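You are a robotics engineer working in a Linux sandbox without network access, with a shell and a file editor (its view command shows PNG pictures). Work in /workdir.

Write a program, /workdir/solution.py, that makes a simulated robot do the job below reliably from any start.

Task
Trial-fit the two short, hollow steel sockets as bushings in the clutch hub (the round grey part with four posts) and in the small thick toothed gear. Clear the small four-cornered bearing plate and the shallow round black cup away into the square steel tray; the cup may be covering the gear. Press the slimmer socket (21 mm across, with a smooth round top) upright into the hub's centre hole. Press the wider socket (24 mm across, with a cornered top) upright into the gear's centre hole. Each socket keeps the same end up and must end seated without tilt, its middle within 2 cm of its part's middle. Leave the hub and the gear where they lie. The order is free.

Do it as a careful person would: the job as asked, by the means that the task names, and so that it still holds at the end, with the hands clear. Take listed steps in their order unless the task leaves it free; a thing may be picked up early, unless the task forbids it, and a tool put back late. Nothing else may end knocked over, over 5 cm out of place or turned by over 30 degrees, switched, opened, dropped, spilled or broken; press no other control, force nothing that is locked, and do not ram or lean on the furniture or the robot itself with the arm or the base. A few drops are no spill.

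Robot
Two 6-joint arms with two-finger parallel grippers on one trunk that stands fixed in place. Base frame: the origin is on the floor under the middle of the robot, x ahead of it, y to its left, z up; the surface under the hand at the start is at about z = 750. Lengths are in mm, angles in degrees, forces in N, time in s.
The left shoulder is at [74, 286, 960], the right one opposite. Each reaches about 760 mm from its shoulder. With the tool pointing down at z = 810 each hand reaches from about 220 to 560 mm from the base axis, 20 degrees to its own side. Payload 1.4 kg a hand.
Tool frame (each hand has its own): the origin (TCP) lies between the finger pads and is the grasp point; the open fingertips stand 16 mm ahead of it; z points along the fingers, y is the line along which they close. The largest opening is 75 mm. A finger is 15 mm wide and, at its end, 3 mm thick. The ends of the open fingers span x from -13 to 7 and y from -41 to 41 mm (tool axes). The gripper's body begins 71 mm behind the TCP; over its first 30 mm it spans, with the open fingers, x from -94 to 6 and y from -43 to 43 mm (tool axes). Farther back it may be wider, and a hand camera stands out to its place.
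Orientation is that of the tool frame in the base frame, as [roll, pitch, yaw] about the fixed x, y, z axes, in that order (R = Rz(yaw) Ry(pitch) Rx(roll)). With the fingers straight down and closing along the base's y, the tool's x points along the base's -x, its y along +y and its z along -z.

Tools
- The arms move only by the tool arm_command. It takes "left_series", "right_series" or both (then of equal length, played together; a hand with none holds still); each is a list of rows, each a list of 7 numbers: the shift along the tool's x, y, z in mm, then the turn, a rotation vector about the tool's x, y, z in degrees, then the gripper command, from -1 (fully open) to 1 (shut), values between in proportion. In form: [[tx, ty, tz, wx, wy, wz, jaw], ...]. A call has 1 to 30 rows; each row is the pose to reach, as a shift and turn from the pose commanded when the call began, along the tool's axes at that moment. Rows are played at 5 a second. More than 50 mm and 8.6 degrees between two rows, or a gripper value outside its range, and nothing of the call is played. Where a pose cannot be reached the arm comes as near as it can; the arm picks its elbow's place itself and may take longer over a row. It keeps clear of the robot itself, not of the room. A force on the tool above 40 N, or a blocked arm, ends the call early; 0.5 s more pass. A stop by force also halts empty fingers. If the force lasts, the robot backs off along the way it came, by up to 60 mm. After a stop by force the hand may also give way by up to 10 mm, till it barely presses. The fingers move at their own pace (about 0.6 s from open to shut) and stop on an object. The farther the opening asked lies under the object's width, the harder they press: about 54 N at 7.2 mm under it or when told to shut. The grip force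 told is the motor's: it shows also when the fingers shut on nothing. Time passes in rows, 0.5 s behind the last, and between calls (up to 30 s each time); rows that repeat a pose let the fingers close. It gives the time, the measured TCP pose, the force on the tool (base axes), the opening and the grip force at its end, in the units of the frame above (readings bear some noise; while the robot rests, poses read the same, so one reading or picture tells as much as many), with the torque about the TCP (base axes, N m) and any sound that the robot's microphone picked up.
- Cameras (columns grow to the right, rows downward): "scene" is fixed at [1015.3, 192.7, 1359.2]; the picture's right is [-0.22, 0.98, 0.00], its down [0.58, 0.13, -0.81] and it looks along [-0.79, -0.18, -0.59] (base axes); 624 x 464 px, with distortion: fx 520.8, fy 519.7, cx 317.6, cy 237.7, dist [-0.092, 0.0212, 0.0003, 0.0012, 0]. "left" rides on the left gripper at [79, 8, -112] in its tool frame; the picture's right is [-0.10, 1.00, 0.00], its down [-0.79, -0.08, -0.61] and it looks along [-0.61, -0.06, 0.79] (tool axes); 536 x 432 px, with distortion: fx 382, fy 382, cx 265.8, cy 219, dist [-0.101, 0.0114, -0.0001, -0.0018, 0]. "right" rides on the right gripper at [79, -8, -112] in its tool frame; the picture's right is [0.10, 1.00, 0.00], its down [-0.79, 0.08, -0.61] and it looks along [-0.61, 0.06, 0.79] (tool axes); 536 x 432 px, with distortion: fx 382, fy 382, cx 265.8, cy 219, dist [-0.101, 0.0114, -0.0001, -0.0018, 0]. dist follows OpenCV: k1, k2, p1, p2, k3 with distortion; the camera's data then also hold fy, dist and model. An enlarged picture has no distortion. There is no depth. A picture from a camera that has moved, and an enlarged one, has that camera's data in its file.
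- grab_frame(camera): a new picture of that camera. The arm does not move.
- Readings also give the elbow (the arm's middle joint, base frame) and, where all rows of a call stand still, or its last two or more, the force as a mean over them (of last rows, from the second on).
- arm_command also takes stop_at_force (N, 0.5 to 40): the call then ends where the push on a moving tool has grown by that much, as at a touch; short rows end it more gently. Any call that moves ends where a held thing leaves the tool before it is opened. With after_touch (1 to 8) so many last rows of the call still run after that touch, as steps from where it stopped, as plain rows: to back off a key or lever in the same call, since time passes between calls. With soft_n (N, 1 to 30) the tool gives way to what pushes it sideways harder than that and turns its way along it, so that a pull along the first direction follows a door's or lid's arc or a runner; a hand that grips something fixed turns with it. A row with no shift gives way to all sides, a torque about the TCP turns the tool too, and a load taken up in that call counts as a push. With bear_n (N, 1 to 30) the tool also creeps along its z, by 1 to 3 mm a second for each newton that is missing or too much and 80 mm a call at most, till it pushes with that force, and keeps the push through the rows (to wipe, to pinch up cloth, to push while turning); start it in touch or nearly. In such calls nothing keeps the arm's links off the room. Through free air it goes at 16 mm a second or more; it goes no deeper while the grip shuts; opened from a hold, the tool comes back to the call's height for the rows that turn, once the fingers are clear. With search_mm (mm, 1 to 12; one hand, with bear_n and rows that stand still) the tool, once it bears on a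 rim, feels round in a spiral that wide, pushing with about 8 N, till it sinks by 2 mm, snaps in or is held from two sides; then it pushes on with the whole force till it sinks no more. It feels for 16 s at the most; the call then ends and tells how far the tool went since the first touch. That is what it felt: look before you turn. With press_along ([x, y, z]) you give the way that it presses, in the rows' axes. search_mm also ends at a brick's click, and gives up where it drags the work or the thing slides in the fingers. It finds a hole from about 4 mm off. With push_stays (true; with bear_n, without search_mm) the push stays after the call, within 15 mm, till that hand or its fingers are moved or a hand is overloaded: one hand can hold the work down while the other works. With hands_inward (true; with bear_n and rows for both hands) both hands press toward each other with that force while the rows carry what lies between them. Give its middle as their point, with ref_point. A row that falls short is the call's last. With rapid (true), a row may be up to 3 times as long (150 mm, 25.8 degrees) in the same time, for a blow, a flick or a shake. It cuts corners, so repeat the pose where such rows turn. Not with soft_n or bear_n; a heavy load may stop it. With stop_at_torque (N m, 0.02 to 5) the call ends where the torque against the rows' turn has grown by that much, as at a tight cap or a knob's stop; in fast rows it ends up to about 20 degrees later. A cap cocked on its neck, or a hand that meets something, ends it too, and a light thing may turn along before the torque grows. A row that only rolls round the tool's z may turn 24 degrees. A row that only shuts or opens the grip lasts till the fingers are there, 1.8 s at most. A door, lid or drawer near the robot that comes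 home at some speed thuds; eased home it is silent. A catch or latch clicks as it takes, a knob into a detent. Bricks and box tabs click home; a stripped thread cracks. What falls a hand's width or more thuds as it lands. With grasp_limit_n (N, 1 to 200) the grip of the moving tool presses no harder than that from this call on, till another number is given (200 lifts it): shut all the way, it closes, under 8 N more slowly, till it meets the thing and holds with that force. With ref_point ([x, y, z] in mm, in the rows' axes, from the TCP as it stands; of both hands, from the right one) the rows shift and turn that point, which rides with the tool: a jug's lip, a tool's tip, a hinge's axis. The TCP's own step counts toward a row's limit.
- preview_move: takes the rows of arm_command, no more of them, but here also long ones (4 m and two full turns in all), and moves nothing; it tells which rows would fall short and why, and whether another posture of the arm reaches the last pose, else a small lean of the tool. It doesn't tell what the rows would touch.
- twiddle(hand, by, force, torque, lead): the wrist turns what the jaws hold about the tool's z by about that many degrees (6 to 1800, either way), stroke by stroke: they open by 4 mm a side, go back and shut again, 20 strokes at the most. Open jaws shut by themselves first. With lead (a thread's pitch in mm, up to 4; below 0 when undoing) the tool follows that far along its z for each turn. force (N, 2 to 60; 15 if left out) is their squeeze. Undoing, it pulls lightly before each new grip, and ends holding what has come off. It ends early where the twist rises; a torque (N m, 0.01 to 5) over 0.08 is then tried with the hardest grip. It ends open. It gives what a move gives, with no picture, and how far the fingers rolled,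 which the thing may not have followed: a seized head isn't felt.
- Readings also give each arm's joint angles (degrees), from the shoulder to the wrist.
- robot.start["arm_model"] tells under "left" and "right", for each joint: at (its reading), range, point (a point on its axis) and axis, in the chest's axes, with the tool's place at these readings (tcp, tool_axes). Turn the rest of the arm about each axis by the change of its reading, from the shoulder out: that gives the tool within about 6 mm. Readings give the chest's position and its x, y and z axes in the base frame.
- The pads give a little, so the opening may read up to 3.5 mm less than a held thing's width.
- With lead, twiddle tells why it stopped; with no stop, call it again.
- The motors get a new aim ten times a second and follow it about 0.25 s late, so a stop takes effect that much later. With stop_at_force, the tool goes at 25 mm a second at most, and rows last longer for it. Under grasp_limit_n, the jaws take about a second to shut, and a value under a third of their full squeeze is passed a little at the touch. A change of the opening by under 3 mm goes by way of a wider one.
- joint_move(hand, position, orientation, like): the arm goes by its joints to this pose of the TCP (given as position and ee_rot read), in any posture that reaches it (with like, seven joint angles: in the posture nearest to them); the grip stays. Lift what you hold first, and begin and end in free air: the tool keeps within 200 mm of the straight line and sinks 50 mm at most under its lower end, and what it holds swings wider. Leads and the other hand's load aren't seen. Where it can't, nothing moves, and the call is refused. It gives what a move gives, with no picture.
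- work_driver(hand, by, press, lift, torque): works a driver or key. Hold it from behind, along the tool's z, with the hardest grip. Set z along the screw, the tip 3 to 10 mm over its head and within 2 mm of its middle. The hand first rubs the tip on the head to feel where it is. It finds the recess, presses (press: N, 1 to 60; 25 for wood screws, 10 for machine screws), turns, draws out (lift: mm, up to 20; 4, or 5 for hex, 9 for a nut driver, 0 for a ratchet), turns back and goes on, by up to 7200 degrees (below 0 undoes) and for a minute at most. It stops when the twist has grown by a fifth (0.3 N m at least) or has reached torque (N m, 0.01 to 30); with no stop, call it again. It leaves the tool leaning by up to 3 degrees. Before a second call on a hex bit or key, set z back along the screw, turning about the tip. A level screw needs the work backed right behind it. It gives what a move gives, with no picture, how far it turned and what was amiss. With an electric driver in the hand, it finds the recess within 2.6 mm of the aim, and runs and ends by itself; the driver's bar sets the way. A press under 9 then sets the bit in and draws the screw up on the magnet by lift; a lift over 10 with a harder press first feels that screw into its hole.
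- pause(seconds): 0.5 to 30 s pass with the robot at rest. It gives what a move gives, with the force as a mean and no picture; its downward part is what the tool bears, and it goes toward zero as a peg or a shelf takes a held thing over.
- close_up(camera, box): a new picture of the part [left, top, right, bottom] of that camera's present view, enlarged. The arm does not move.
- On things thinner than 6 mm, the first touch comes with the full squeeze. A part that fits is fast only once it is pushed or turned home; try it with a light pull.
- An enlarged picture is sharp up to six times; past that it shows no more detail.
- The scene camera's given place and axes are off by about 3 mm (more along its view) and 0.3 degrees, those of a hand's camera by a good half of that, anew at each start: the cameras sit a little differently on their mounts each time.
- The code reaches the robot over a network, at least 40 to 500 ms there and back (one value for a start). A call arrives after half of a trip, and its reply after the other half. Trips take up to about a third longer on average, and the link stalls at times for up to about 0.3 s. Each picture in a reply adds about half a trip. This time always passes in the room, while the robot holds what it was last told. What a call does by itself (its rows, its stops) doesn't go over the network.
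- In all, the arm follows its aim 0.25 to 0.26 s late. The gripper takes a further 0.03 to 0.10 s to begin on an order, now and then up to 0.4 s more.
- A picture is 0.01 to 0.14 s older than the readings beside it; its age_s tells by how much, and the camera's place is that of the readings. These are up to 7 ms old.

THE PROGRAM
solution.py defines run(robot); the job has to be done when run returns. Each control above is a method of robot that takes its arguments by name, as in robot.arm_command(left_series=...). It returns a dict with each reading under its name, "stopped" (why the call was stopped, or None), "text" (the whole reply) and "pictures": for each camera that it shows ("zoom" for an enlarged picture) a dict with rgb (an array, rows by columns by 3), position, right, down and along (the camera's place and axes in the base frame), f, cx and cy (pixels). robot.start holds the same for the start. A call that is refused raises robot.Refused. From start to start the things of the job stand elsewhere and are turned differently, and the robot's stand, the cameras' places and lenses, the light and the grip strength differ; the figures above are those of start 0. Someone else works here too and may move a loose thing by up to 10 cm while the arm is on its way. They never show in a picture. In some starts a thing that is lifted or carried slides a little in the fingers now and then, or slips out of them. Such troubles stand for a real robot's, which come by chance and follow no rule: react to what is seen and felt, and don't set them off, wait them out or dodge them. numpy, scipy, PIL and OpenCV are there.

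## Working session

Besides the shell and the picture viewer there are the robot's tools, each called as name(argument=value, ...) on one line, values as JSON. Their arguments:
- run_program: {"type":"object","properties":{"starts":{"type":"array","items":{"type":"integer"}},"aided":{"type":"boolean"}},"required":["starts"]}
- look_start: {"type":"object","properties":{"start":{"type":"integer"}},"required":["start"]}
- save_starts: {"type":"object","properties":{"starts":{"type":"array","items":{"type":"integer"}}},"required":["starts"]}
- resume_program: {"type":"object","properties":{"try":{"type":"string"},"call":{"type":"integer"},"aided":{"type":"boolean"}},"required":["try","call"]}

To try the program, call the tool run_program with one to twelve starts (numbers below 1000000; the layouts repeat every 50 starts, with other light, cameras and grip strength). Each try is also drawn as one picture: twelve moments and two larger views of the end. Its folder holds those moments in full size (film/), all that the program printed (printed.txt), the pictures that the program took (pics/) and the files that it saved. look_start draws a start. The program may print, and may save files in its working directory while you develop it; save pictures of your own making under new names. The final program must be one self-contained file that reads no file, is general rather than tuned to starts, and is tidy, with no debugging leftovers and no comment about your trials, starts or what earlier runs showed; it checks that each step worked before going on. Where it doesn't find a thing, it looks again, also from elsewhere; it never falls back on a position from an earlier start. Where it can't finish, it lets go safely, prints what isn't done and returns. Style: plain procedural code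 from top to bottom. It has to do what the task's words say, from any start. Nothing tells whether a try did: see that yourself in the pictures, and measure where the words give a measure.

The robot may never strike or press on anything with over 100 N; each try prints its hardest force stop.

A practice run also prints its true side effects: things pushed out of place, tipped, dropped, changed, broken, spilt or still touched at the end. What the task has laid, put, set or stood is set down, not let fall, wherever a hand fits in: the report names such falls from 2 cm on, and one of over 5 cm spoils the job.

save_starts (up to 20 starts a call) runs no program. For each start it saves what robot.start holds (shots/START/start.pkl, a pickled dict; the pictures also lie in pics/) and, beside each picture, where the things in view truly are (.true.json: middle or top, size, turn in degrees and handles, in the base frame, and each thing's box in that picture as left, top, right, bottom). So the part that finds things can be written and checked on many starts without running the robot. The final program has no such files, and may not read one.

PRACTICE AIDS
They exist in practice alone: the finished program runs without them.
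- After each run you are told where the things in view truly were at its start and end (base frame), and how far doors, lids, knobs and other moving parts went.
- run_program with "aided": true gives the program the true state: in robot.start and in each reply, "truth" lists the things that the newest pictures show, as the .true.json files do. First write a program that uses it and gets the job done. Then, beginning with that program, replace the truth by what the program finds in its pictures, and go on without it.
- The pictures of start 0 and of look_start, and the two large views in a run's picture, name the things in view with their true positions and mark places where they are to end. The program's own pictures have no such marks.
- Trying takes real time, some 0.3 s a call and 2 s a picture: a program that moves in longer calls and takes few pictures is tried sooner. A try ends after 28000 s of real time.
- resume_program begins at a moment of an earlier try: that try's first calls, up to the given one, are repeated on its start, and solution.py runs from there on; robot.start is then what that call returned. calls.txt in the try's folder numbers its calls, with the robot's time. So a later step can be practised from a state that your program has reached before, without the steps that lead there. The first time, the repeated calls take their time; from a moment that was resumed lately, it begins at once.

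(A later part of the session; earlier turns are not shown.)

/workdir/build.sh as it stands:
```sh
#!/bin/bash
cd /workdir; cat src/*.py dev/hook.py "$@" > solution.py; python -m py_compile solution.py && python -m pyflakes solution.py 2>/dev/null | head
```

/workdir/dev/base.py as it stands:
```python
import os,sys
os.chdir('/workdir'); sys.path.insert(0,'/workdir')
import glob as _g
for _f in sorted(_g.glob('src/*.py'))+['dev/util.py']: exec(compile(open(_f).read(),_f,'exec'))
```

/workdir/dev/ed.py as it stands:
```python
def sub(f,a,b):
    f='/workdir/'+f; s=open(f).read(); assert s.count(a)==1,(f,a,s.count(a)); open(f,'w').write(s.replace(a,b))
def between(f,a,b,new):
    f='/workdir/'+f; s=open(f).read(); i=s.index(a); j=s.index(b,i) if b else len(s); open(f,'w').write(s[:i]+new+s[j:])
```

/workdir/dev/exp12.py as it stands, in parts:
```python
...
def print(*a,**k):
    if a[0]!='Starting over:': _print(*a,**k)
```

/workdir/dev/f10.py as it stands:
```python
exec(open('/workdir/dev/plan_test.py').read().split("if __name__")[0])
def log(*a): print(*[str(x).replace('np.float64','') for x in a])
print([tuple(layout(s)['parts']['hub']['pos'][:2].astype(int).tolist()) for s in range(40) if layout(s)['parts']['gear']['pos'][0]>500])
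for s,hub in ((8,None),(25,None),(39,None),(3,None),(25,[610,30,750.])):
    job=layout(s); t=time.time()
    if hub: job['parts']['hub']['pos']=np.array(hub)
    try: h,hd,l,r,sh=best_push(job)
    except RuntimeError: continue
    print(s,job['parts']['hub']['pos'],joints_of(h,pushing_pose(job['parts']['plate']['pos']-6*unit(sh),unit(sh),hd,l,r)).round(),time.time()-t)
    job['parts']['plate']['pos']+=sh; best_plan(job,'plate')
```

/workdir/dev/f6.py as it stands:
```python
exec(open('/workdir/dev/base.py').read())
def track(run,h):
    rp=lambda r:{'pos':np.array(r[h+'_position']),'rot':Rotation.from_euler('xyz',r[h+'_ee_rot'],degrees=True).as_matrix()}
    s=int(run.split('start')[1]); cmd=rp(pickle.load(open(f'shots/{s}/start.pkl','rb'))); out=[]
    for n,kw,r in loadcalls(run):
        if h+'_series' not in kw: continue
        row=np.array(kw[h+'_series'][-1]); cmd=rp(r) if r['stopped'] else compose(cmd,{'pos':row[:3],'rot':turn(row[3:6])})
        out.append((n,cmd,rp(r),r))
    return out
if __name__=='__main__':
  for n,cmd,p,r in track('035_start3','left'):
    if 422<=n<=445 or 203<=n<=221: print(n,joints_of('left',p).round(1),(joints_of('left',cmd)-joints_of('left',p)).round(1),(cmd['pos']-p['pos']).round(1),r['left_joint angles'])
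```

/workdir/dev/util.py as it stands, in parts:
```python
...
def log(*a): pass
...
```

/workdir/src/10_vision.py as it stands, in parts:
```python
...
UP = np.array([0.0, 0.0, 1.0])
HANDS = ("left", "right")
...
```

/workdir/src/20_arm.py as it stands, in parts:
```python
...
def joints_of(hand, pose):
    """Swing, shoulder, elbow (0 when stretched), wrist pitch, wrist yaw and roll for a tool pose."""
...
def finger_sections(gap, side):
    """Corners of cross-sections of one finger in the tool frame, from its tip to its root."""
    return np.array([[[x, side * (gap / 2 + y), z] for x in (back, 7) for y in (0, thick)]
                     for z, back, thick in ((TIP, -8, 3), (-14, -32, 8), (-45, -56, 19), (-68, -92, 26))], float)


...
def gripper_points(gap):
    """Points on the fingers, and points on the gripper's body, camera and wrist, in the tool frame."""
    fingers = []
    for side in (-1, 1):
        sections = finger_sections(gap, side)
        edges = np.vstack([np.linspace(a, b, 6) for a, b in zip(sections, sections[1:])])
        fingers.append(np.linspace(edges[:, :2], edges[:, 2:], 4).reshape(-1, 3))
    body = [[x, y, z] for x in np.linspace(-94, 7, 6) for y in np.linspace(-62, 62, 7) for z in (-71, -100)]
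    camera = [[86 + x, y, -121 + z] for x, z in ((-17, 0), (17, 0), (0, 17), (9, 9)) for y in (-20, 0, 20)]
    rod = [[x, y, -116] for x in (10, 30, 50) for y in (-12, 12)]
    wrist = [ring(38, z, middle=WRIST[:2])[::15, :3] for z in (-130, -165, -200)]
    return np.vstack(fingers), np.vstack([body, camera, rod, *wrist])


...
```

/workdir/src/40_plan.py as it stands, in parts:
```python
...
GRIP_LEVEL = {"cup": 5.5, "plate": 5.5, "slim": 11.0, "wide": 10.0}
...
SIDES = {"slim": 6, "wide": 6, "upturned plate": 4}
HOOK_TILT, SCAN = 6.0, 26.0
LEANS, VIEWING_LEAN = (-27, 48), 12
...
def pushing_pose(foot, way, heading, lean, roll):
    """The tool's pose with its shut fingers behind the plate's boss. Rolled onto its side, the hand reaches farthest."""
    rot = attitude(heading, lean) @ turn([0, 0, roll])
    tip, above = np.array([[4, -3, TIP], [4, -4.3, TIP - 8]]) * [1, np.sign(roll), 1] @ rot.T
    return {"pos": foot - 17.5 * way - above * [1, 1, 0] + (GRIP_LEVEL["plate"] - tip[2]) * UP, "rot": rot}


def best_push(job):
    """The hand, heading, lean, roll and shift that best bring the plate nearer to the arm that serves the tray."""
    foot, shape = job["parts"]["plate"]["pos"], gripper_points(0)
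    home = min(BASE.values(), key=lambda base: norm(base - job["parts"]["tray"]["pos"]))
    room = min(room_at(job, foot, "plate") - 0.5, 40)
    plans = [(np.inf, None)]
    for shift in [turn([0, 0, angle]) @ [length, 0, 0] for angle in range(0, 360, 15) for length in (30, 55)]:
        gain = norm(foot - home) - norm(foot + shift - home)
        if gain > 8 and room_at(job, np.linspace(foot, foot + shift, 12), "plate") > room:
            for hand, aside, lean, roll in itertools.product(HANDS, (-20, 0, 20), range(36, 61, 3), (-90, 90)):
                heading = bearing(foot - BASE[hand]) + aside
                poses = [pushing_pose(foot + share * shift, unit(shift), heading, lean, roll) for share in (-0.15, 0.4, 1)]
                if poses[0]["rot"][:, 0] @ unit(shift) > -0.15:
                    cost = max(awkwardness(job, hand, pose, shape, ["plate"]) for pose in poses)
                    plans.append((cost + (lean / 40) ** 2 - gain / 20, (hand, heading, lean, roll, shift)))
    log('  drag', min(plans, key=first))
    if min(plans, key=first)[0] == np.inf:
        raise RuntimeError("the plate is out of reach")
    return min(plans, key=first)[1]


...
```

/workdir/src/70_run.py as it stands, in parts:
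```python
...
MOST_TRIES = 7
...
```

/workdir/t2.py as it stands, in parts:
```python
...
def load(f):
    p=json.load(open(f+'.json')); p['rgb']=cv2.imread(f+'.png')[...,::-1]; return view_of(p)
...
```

View /workdir/v/t.png

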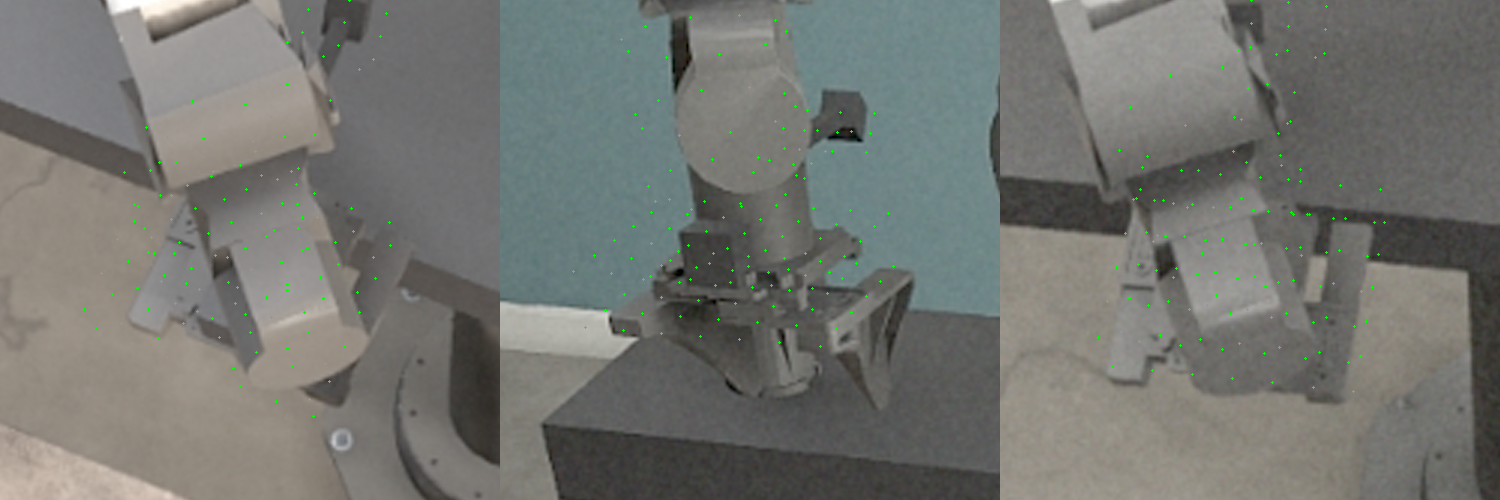

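View /workdir/runs/035_start3/film.png

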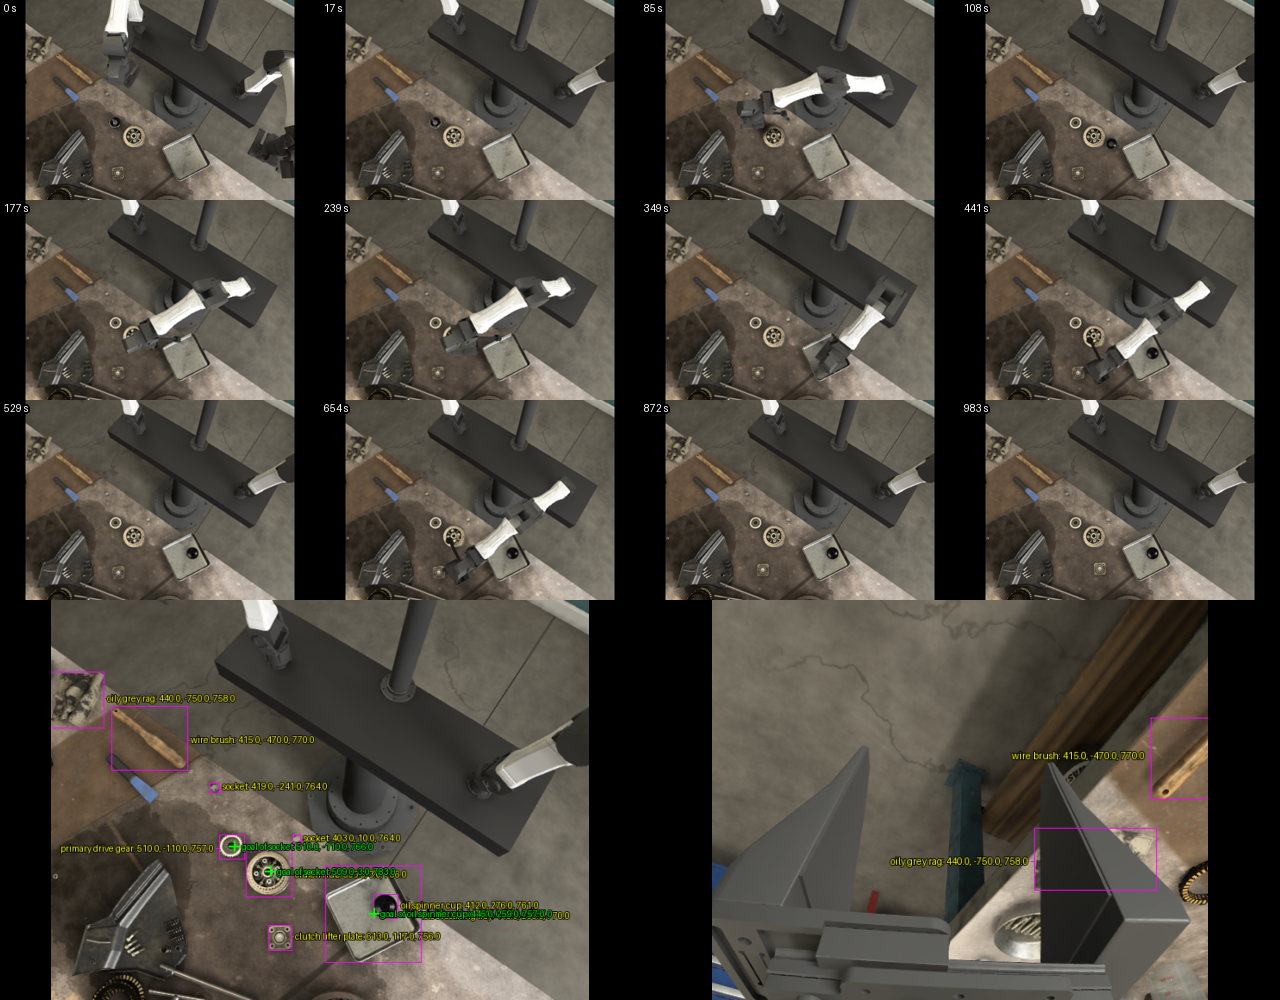

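```bash
cd /workdir && cat > /tmp/e.py <<'E'
exec(open('/workdir/dev/ed.py').read())
A='src/20_arm.py'
sub(A,'''    body = [[x, y, z] for x in np.linspace(-94, 7, 6) for y in np.linspace(-62, 62, 7) for z in (-71, -100)]''','''    half = max(44, gap / 2 + 26)
    body = [[x, y, z] for x in np.linspace(-94, 7, 6) for y in np.linspace(-half, half, 7) for z in (-71, -100)]''')
E
python /tmp/e.py; python dev/f10.py
```

```text
[(509, 3), (590, 39), (505, 55), (481, 23)]
  drag ((2.1291968358294104), ('right', (26.493386699736874), 57, 90, array([-7.76, 28.98,  0.  ])))
8 [590.  39. 750.] [ 19.  80.  34.   8.   6. -86.] 0.33599090576171875
  plan plate ((3.4867762632292423), ('left', (-21.7), 48))
  drag ((0.7272877972737701), ('left', (-23.704476604026937), 60, -90, array([-47.63,  27.5 ,   0.  ])))
25 [505.  55. 750.] [-19.  83.  31.   5.  -4.  88.] 1.211146593093872
  plan plate ((1.7510130850921821), ('left', (-35.2), 45))
  drag ((0.7272877972737701), ('left', (-23.704476604026937), 60, -90, array([-47.63,  27.5 ,   0.  ])))
39 [481.  23. 750.] [-19.  83.  31.   5.  -4.  88.] 1.2837059497833252
  plan plate ((1.7149527811075982), ('left', (-23.2), 45))
  drag ((-0.5839749040162117), ('left', (-21.911261572123152), 54, -90, array([-47.63,  27.5 ,   0.  ])))
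3 [509.   3. 750.] [-17.  77.  38.  10.  -4.  87.] 1.3497154712677002
  plan plate ((1.2057201098647232), ('left', (-21.2), 36))
  drag (inf, None)
```

```bash
cd /workdir && cat > /tmp/e.py <<'E'
exec(open('/workdir/dev/ed.py').read())
P='src/40_plan.py'
between(P,'''    tip, above = np.array''','''

def best_push''','''    tip, root = finger_sections(0, -np.sign(roll))[:2, 3] * [0.6, 1, 1] @ rot.T
    touch = tip + (root - tip) * (BOSS_TOP - GRIP_LEVEL["plate"]) / (root - tip)[2]
    return {"pos": foot - BOSS_RADIUS * way + BOSS_TOP * UP - touch, "rot": rot}
''')
sub(P,'HOOK_TILT, SCAN','BOSS_RADIUS, BOSS_TOP = 16.0, 11.0\nHOOK_TILT, SCAN')
open('/workdir/dev/exp14.py','w').write("ORDER=('plate',); MOST_TRIES=4\n")
E
python /tmp/e.py; python dev/f10.py; ./build.sh dev/exp14.py
```

```text
[(509, 3), (590, 39), (505, 55), (481, 23)]
  drag ((2.6295396574720593), ('right', (26.493386699736874), 57, 90, array([-7.76, 28.98,  0.  ])))
8 [590.  39. 750.] [ 20.  82.  30.  11.   6. -86.] 0.3271486759185791
  plan plate ((3.4867762632292423), ('left', (-21.7), 48))
  drag ((1.102555652917328), ('left', (-3.7044766040269366), 54, -90, array([-55.,   0.,   0.])))
25 [505.  55. 750.] [-23.  82.  29.  17.  15. 102.] 1.2273457050323486
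  plan plate ((2.162436749209426), ('left', (-49.7), 48))
  drag ((1.0095529690890173), ('left', (-3.7044766040269366), 54, -90, array([-55.,   0.,   0.])))
39 [481.  23. 750.] [-23.  82.  29.  17.  15. 102.] 1.0805165767669678
  plan plate ((1.8340059408718767), ('left', (-37.7), 45))
  drag ((-0.4928138192881222), ('left', (-21.911261572123152), 54, -90, array([-47.63,  27.5 ,   0.  ])))
3 [509.   3. 750.] [-17.  78.  37.  11.  -4.  87.] 1.7376949787139893
  plan plate ((1.2057201098647232), ('left', (-21.2), 36))
  drag (inf, None)
```

run_program(starts=[8,25,39,3], aided=true)

```text
start 8: the program ran to its end; ended at 563 s after 129 calls; force stops 1, the hardest at 40 N; side effects: filter cap is still touched; picture: runs/036_start8/film.png
truly, at the start (base frame, mm): clutch lifter plate middle [700.0, 19.0, 756.0], turned -90.0 degrees; steel soaking tray middle [475.0, 272.0, 770.0], turned 38.0 degrees; socket middle [501.0, 78.0, 764.0], turned 119.0 degrees; clutch hub middle [590.0, 39.0, 766.0], turned 2.0 degrees; oil spinner cup middle [510.0, -110.0, 772.0], turned -90.0 degrees; socket middle [464.0, -242.0, 764.0], turned -10.0 degrees; primary drive gear middle [510.0, -110.0, 757.0], turned -90.0 degrees; wire brush middle [415.0, -470.0, 770.0], turned 88.0 degrees
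truly, at the end (base frame, mm): clutch lifter plate middle [677.0, 25.0, 756.0], turned -94.0 degrees; steel soaking tray middle [475.0, 272.0, 770.0], turned 38.0 degrees; socket middle [501.0, 78.0, 764.0], turned 119.0 degrees; clutch hub middle [590.0, 39.0, 766.0], turned 2.0 degrees; oil spinner cup middle [510.0, -110.0, 773.0], turned -90.0 degrees; socket middle [464.0, -242.0, 764.0], turned -10.0 degrees; primary drive gear middle [509.0, -110.0, 757.0], turned -90.0 degrees; socket extension bar middle [797.0, 52.0, 763.0], turned -89.0 degrees; used clutch spring middle [763.0, -75.0, 762.0], turned -123.0 degrees; used clutch spring middle [753.0, -91.0, 762.0], turned -123.0 degrees; used clutch spring middle [796.0, -77.0, 770.0], turned -90.0 degrees; used clutch spring middle [743.0, -107.0, 762.0], turned -123.0 degrees; short steel bar middle [856.0, 6.0, 755.0], turned -90.0 degrees; clutch flange bolt middle [841.0, -129.0, 758.0], turned 53.0 degrees; black side panel middle [808.0, -149.0, 762.0], turned -90.0 degrees; clutch flange bolt middle [842.0, -143.0, 758.0], turned 56.0 degrees
Starting over: the right arm was stopped: stopped in row 18 (right hand): the force on the tool passed its limit at 40 N (the readings are from after the stop); the commanded pose is now the measured one
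While letting go: the right arm was stopped: stopped in row 1 (right hand): the arm was blocked (hand on something outside); the commanded pose is now the measured one
While letting go: the right arm was stopped: stopped in row 1 (right hand): the arm was blocked (forearm on something outside); the commanded pose is now the measured one
While letting go: the right arm was stopped: stopped in row 1 (right hand): the arm was blocked (forearm on something outside); the commanded pose is now the measured one
CRASH RuntimeError('the left arm was stopped: stopped in row 1 (right hand): the arm was blocked (forearm on something outside); the commanded pose is now the measured one')
real 944 s, cpu 80, calls 129, pics 67

start 25: the program ran to its end; ended at 386 s after 206 calls; force stops 0; side effects: none; picture: runs/036_start25/film.png
truly, at the start (base frame, mm): clutch lifter plate middle [700.0, 19.0, 756.0], turned -90.0 degrees; steel soaking tray middle [449.0, 287.0, 770.0], turned 29.0 degrees; socket middle [394.0, 140.0, 764.0], turned 155.0 degrees; clutch hub middle [505.0, 55.0, 766.0], turned 176.0 degrees; oil spinner cup middle [510.0, -110.0, 772.0], turned -90.0 degrees; socket middle [533.0, -293.0, 764.0], turned -35.0 degrees; primary drive gear middle [510.0, -110.0, 757.0], turned -90.0 degrees; wire brush middle [415.0, -470.0, 770.0], turned 88.0 degrees; blue plastic scraper middle [524.0, -444.0, 761.0], turned 85.0 degrees
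truly, at the end (base frame, mm): clutch lifter plate middle [464.0, 254.0, 760.0], turned -29.0 degrees; steel soaking tray middle [449.0, 287.0, 770.0], turned 29.0 degrees; socket middle [394.0, 140.0, 764.0], turned 155.0 degrees; clutch hub middle [505.0, 55.0, 766.0], turned 176.0 degrees; oil spinner cup middle [510.0, -110.0, 772.0], turned -90.0 degrees; socket middle [533.0, -293.0, 764.0], turned -35.0 degrees; primary drive gear middle [510.0, -110.0, 757.0], turned -90.0 degrees; wire brush middle [415.0, -470.0, 770.0], turned 88.0 degrees; oily grey rag middle [440.0, -750.0, 758.0], its own corners [[501.0, -673.0, 751.0], [535.0, -762.0, 751.0], [411.0, -856.0, 751.0], [351.0, -739.0, 749.0]], 72% lying open
Starting over: the plate is not where it was thought to be
Starting over: the left arm was stopped: stopped in row 5 (left hand): the arm was blocked (hand on something outside); the commanded pose is now the measured one
All done.
real 738 s, cpu 147, calls 206, pics 125

start 39: the program ran to its end; ended at 473 s after 213 calls; force stops 0; side effects: none; picture: runs/036_start39/film.png
truly, at the start (base frame, mm): clutch lifter plate middle [700.0, 19.0, 756.0], turned -90.0 degrees; steel soaking tray middle [461.0, 253.0, 770.0], turned -52.0 degrees; socket middle [409.0, -86.0, 764.0], turned 144.0 degrees; clutch hub middle [481.0, 23.0, 766.0], turned 26.0 degrees; oil spinner cup middle [510.0, -110.0, 772.0], turned -90.0 degrees; socket middle [525.0, -282.0, 764.0], turned -98.0 degrees; primary drive gear middle [510.0, -110.0, 757.0], turned -90.0 degrees; wire brush middle [415.0, -470.0, 770.0], turned 88.0 degrees
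truly, at the end (base frame, mm): clutch lifter plate middle [484.0, 225.0, 760.0], turned -45.0 degrees; steel soaking tray middle [461.0, 253.0, 770.0], turned -52.0 degrees; socket middle [409.0, -86.0, 764.0], turned 144.0 degrees; clutch hub middle [481.0, 23.0, 766.0], turned 26.0 degrees; oil spinner cup middle [510.0, -110.0, 772.0], turned -90.0 degrees; socket middle [525.0, -282.0, 764.0], turned -98.0 degrees; primary drive gear middle [510.0, -110.0, 757.0], turned -90.0 degrees; wire brush middle [415.0, -470.0, 770.0], turned 88.0 degrees; oily grey rag middle [440.0, -750.0, 758.0], its own corners [[501.0, -673.0, 751.0], [535.0, -762.0, 751.0], [411.0, -856.0, 751.0], [351.0, -739.0, 749.0]], 72% lying open
Starting over: the left arm was stopped: stopped in row 5 (left hand): the arm was blocked (hand on something outside); the commanded pose is now the measured one
All done.
real 789 s, cpu 104, calls 213, pics 110

start 3: the program ran to its end; ended at 311 s after 177 calls; force stops 0; side effects: none; picture: runs/036_start3/film.png
truly, at the start (base frame, mm): clutch lifter plate middle [689.0, 47.0, 756.0], turned 177.0 degrees; steel soaking tray middle [445.0, 259.0, 770.0], turned -119.0 degrees; socket middle [403.0, 10.0, 764.0], turned -79.0 degrees; clutch hub middle [509.0, 3.0, 766.0], turned -73.0 degrees; oil spinner cup middle [510.0, -110.0, 772.0], turned -90.0 degrees; socket middle [419.0, -241.0, 764.0], turned -135.0 degrees; primary drive gear middle [510.0, -110.0, 757.0], turned -90.0 degrees; wire brush middle [415.0, -470.0, 770.0], turned 88.0 degrees; blue plastic scraper middle [524.0, -444.0, 761.0], turned 85.0 degrees
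truly, at the end (base frame, mm): clutch lifter plate middle [456.0, 290.0, 760.0], turned -175.0 degrees; steel soaking tray middle [445.0, 259.0, 770.0], turned -119.0 degrees; socket middle [403.0, 10.0, 764.0], turned -79.0 degrees; clutch hub middle [509.0, 3.0, 766.0], turned -73.0 degrees; oil spinner cup middle [510.0, -110.0, 772.0], turned -90.0 degrees; socket middle [419.0, -241.0, 764.0], turned -135.0 degrees; primary drive gear middle [510.0, -110.0, 757.0], turned -90.0 degrees; wire brush middle [415.0, -470.0, 770.0], turned 88.0 degrees; oily grey rag middle [440.0, -750.0, 758.0], its own corners [[501.0, -673.0, 751.0], [535.0, -762.0, 751.0], [411.0, -856.0, 751.0], [351.0, -739.0, 749.0]], 72% lying open
Starting over: the left arm was stopped: stopped in row 5 (left hand): the arm was blocked (hand on something outside); the commanded pose is now the measured one
All done.
real 602 s, cpu 107, calls 177, pics 103
```

```bash
cd /workdir; cat > lg.sh <<'E'
#!/bin/bash
# lg.sh run step-index [lines]
awk '/^STEP/{n++} n=='$2 /workdir/runs/$1/log.txt | grep -vE "search|options|zoom" | sed 's/  */ /g; s/np.float64//g; s/ shift.*\] \[/ tw[/; s/ look pic//; s/\.0,/,/g; s/\(\.[0-9]\)[0-9]*/\1/g; s/ t[0-9]* \([lr]\) / \1/; s/,//g; s/EXTRA {.stops so.*//; s/EXTRA.*hand):/STOP/; s/; the comm.*//; s/\(gap [0-9.]*\) [0-9.]*/\1/' | cut -c1-120 | head -${3:-60}
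E
chmod +x lg.sh; ./lg.sh 036_start8 1 56; ./lg.sh 036_start3 1 40
```

```text
STEP plate
 plan plate (inf None)
 drag ((2.2) ('right' (27.0) 57 90 array([-7.8 29.  0. ])))
 #29 r21 [323.3 -203.5 1005.2] F [-0.1 0.3 -0.6] gap 74.9 
 26 r 631 tool [ 317. -194.2 1003.3] [20.1 -5.8 -0.1] tw[-0.1 -3.6 0.3]
 #31 r24 [708 -12.3 848.3] F [-3.4 -1.5 1.1] gap 74.9 
 27 r 31 tool [695. -8.4 859.6] [-59.8 2.6 58.6] tw[-1.3 0.6 0.9]
 #33 r21 [715.4 -7 771.8] F [-4.9 -2.2 2.7] gap 0.0 
 28 r 59 tool [698.5 -5.8 783.1] [-62.9 -1.4 58.7] tw[-3. -0.3 -0.5]
 #35 r19 [713.1 -5 753.4] F [7.4 1.9 -3.4] gap 0.0 
 #36 r21 [722.2 -1.9 788.8] F [-3.8 -1.2 0.0] gap 0.0 
 #37 r20 [718 -2.3 773.6] F [-7.5 -3.7 2.6] gap 0.0 
 29 r 66 tool [692.5 -3.6 785.7] [-62.9 0.2 56.9] tw[-2.9 -0.2 -0.4]
 #39 r25 [724 -1.7 785.0] F [-2.1 -1 2.8] gap 0.0 
 TRUE plate [701 19 756.0] -90.0 0 [750 762.0]
 #40 r25 [718.1 -4.2 763.5] F [-0.2 0 1.2] gap 0.0 
 #41 r25 [724.3 -0.4 791.1] F [-3.5 -1.4 2.2] gap 0.0 
 30 r 56 tool [715.4 3.8 801.4] [-62.7 -0.1 58.5] tw[-2.9 0.1 -0.3]
 #43 r14 [704.5 -9.1 755.1] F [-7.6 -3.4 0.1] gap 0.0 
 #44 r14 [709.9 -4.5 769.1] F [2.5 0.4 -2.8] gap 0.0 
 #45 r12 [710.9 -6.7 775.9] F [6.3 3.5 -2.4] gap 0.0 
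 31 r 55 tool [693.3 -2.2 786.4] [-62.9 -0.4 57.2] tw[-2.8 -0.1 -0.5]
 #47 r19 [720.1 -5.4 779.5] F [0.7 -0.3 0.9] gap 0.0 
 #48 r18 [716.8 -7.4 767.7] F [2.4 1.7 -1.0] gap 0.0 
 #49 r18 [719.9 -6.2 780.9] F [-6.9 -2.7 0.5] gap 0.0 
 32 r 72 tool [697.9 -4.8 792. ] [-63.3 0.1 57.6] tw[-2.9 -0.1 -0.4]
 sighted plate [694.2 23.2 750. ] [1.1 0.6 0. ] [0. 0.] 0.7 yaw 44.3 0
 #52 r27 [718.6 -4.8 751.8] F [3.8 1.8 -2.2] gap 0.0 
 #53 r24 [723.6 -5 771.6] F [-3.6 -0.7 1.2] gap 0.0 
 #54 r26 [718.5 -3.1 757.9] F [-2.1 -1.2 2.5] gap 0.0 
 TRUE plate [702 20 756.0] -89.0 0 [750 762.0]
 34 r None tool [696.5 -1.7 769. ] [-62.8 0.4 56.9] tw[-2.9 -0.1 -0.4]
 #56 r24 [720.4 -6.3 756.1] F [-0.5 -1 3.3] gap 0.0 
 #57 r24 [718.7 -4.5 751.5] F [0 0.1 -0.5] gap 0.0 
 #58 r24 [719.9 -5.9 760.4] F [-0.8 -0.7 -0.3] gap 0.0 
 TRUE plate [701 20 756.0] -89.0 0 [750 762.0]
 35 r None tool [697.9 -4.5 771.5] [-63. -0.2 56.9] tw[-2.9 -0.1 -0.4]
 #60 r24 [720.3 -1.9 752.3] F [1.9 0.5 -2.0] gap 0.0 
 TRUE plate [701 20 756.0] -90.0 0 [750 762.0]
 #61 r24 [715.6 -7.3 754.3] F [-2.5 0 -0.2] gap 0.0 
 #62 r25 [723 -3.5 775.2] F [-4.8 -2 3.9] gap 0.0 EXTRA {'right hand out of reach approached as far as the arm can': 'ro
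 36 r None tool [701. -2.1 786.3] [-62.8 -0.2 58.1] tw[-2.9 -0.1 -0.4]
 #64 r26 [721.1 -3.7 750.7] F [3.6 1.8 -0.3] gap 0.0 
 TRUE plate [700 20 756.0] -90.0 0 [750 762.0]
 #65 r24 [713.5 -7.9 752.2] F [-0.3 0.8 -0.7] gap 0.0 
 TRUE plate [700 20 756.0] -91.0 0 [750 762.0]
 #66 r25 [717.8 -3.9 758.4] F [-1.7 -1.8 2.9] gap 0.0 
 TRUE plate [702 21 756.0] -90.0 0 [750 762.0]
 37 r None tool [695.8 -2.5 769.5] [-62.9 0.3 56.4] tw[-2.9 -0.1 -0.4]
 #68 r24 [719.3 -6.1 755.1] F [-0.4 0.6 2.5] gap 0.0 
 TRUE plate [702 22 756.0] -90.0 0 [750 762.0]
 #69 r24 [719.3 -6.1 755.1] F [-0.5 -1.1 3.3] gap 0.0 EXTRA {'right hand out of reach approached as far as the arm can':
 #70 r24 [718.5 -6.3 753.3] F [-0.8 0.6 1.2] gap 0.0 
 38 r None tool [696.5 -4.9 764.4] [-63.1 -0.1 56.4] tw[-2.9 -0.1 -0.4]
 #72 r25 [717.5 -0.3 754.7] F [0.3 -1.6 0.6] gap 0.0 
 #73 r24 [718.4 5.6 752.3] F [2.4 0.8 -2.0] gap 0.0 
STEP plate
 plan plate (inf None)
 drag ((-0.0) ('left' (-22.3) 57 -90 array([-47.6 27.5 0. ])))
 #28 l20 [322.8 212.4 1010.9] F [3.4 -0.3 1.8] gap 75.0 
 26 l 465 tool [ 324.4 205. 1011.8] [-15.4 -5.7 -0.6] tw[-0.3 -2.5 -2.9]
 #30 l24 [713.8 47.3 829.1] F [-8.6 2.2 2.6] gap 75.0 
 27 l None tool [715.4 39.9 830. ] [ 68.3 -0.8 -56. ] tw[-0.3 -2.5 -2.9]
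 #32 l10 [715.3 39.1 785.6] F [-1.6 0.2 0.1] gap 0.0 
 28 l 66 tool [717. 35.6 794.9] [ 65.7 0.7 -59. ] tw[ 1.7 -0.5 -2.5]
 #34 l8 [715.8 35.5 777.3] F [-6.6 3.2 2.9] gap 0.0 
 29 l 55 tool [717.8 32. 786.8] [ 67.3 0.3 -58. ] tw[ 1.8 -0.5 -2.5]
 sighted plate [694.6 39.8 750. ] [0.1 0.1 0. ] [0. 0.] 0.7 yaw 40.4 0
 #37 l9 [714.2 36 758.3] F [-3.2 1.6 2.3] gap 0.0 
 31 l 33 tool [715.9 32.3 768. ] [ 68.1 0.1 -56.8] tw[ 1.7 -0.5 -2.5]
 #39 l6 [703.7 42.4 757.4] F [7.8 -3 -2.5] gap 0.0 
 TRUE plate [683 49 756.0] 177.0 0 [750 762.0]
 #40 l5 [700 44 757.7] F [4.1 -1.8 -1.3] gap 0.0 
 TRUE plate [680 50 756.0] 177.0 0 [750 762.0]
 32 l 42 tool [700.9 37.5 767.1] [ 67.3 0. -57.5] tw[ 1.8 -0.3 -2.4]
 #42 l5 [700.2 44.5 757.3] F [-3.7 -0.2 2.0] gap 0.0 
 #43 l5 [701.5 47.4 757.0] F [-7.4 1.7 2.7] gap 0.0 
 TRUE plate [680 51 756.0] 177.0 0 [750 762.0]
 33 l 35 tool [702.3 40.3 766.9] [ 67.6 -0.2 -56.4] tw[ 1.9 -0.4 -2.3]
 #45 l6 [692.2 54.9 759.0] F [5.1 -1 -1.8] gap 0.0 
 TRUE plate [674 55 756.0] 178.0 0 [750 762.0]
 #46 l5 [690 53.8 759.2] F [7 -2 -2.2] gap 0.0 
 TRUE plate [673 56 756.0] 178.0 0 [750 762.0]
 #47 l5 [690 56.4 758.6] F [1.6 -1.6 -0.2] gap 0.0 
 TRUE plate [672 56 756.0] 178.0 0 [750 762.0]
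 34 l 41 tool [690.4 49.6 768.9] [ 67.9 0.1 -57.3] tw[ 1.8 -0.4 -2.4]
 #49 l5 [689 54.2 758.4] F [-2.5 0 1.4] gap 0.0 
 35 l 40 tool [690.4 49.5 768.9] [ 67.8 -0.1 -57.3] tw[ 1.9 -0.6 -2.5]
 #51 l5 [688.6 53.1 758.5] F [-4.3 1.8 2.5] gap 0.0 
 #52 l5 [688.5 52.7 758.2] F [-10.9 4.3 5.0] gap 0.0 
 36 l 45 tool [691. 49.3 768.6] [ 67.9 -0.1 -56.9] tw[ 1.9 -0.7 -2.5]
 #54 l5 [688.5 52.2 758.3] F [-4.8 1.7 4.4] gap 0.0 
 #55 l5 [688.5 51.1 758.1] F [-0.1 0.7 2.5] gap 0.0 
 #56 l5 [688.5 51.1 758.0] F [-0.6 0.5 3.4] gap 0.0 
 37 l 39 tool [691. 48.3 768.6] [ 67.8 -0.1 -57.6] tw[ 1.9 -0.7 -2.5]
 #58 l5 [688.6 50.7 757.9] F [-3.2 2.1 4.1] gap 0.0 
```

View /workdir/runs/036_start8/film.png

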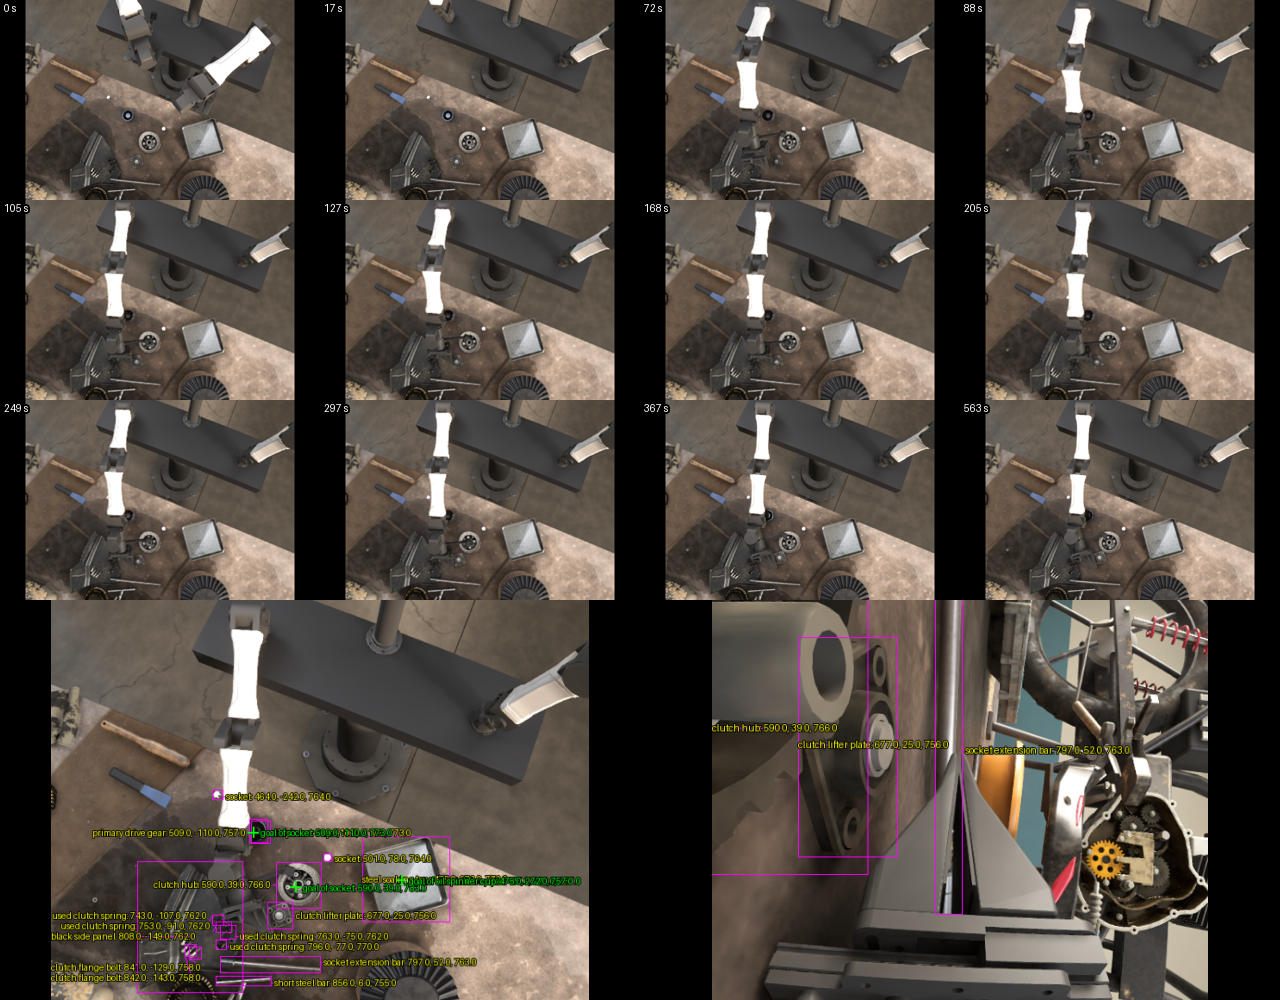

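```bash
cd /workdir && python - <<'E' | sed 's/  */ /g; s/\[ /[/g'
exec(open('/workdir/dev/f6.py').read().split("if __name__")[0])
T=track('036_start8','right')
for n,cmd,p,r in T[3:-6:6]+T[-6:]: print(n,joints_of('right',p).round().astype(int),(joints_of('right',cmd)-joints_of('right',p)).round(1),(cmd['pos']-p['pos']).round(),r['right_joint angles'][3],bool(r['stopped']))
T=track('036_start3','left')
for n,cmd,p,r in T[8:36:4]: print(n,(joints_of('left',cmd)-joints_of('left',p)).round(1),r['left_ft_force'],bool(r['stopped']))
print([j['range'] for j in pickle.load(open('shots/8/start.pkl','rb'))['arm_model']['right']['joints']] if 'joints' in pickle.load(open('shots/8/start.pkl','rb'))['arm_model']['right'] else pickle.load(open('shots/8/start.pkl','rb'))['arm_model']['right'].keys())
D=[]
for run in glob.glob('runs/030_*'):
    for h in HANDS:
        try: T=track(os.path.basename(run),h)
        except Exception as e: continue
        D+=[joints_of(h,c)-joints_of(h,p) for n,c,p,r in T if p['pos'][2]>815]
print(len(D)); print(np.percentile(D,[0,1,50,99,100],0).round(1))
E
```

```text
31 [18 73 32 19 11 -85] [-0.3 1.1 -0.5 -0.6 0.3 -0.4] [2. -2. -6.] 45.3 False
40 [19 96 0 31 6 -86] [-0. 0.4 0. 0.3 0. 0.1] [-2. -1. -6.] 15.5 False
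48 [19 90 11 26 7 -86] [-0.2 -0.2 0.2 -0.3 -0. 0.1] [2. -2. 2.] 25.2 False
57 [19 97 0 29 6 -86] [0.1 0.2 0. 1.1 -0.1 -0. ] [-2. 1. -6.] 13.5 False
65 [19 93 7 28 6 -86] [0.1 3.1 -6.8 3.6 -0.2 0.3] [5. 3. 1.] 21.3 False
73 [20 98 0 27 6 -87] [0.6 -0.4 0. 1.2 0.1 -0.7] [1. 9. 1.] 15.6 False
81 [20 94 0 27 6 -87] [0.3 2.7 0. 2.6 -0.4 -0.7] [-7. 1. -42.] 14.8 False
89 [20 96 4 27 5 -86] [0.9 2.9 -3.9 3.5 -1.3 -0.5] [2. 9. -20.] 11.7 False
97 [21 86 23 17 5 -87] [1.2 9.9 -23.3 14.1 0.1 -0.7] [5. 19. 9.] 37.0 False
101 [21 95 0 32 6 -87] [1.3 -0.7 0. -0.9 -0.6 -1. ] [12. 20. 10.] 15.5 False
102 [21 97 0 30 4 -86] [1.3 -0.9 0. -1.6 -0.2 -1.3] [13. 23. 15.] 14.3 False
104 [19 95 12 15 12 -91] [0. 0. 0. 0. 0. 0.] [0. 0. 0.] 26.0 True
105 [19 97 10 10 14 -88] [0. 0. 0. 0. 0. 0.] [0. 0. 0.] 23.2 True
106 [17 101 11 -8 22 -91] [0. 0. 0. 0. 0. 0.] [0. 0. 0.] 25.1 True
107 [17 101 10 -8 22 -91] [0. 0. 0. 0. 0. 0.] [0. 0. 0.] 24.5 True
42 [0.4 1. -1.3 2.2 0.1 -0.2] [-3.7, -0.2, 2.0] False
47 [0.1 -0.2 0.5 1.9 0.1 -0.6] [1.6, -1.6, -0.2] False
54 [-0.4 1.5 0.5 0.7 -0.2 -0. ] [-4.8, 1.7, 4.4] False
59 [-0.5 1.6 0.4 2.1 -0.3 -0.6] [-1.2, 1.1, 3.0] False
64 [0.1 1.6 0.1 4.3 0.2 -0.9] [-4.1, 1.6, 4.9] False
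70 [0.7 2.2 1.1 2.6 2.3 -0.7] [-1.3, -1.0, 5.4] False
75 [0.9 2.4 0.7 4. 3.3 -1. ] [-5.6, -0.1, 6.5] False
dict_keys(['at', 'range', 'point', 'axis', 'slides', 'tcp', 'tool_axes'])
703
[[-116. -2.8 -124.8 -103.8 -31.9 -185.6]
 [-1.8 -1.5 -73.6 -49.9 -0.7 -48.9]
 [0. -0.2 -0.2 -0. -0. -0. ]
 [11. 106.4 14.4 1. 11.5 0.6]
 [24.8 149.6 44.8 1.1 35.3 29.5]]
```

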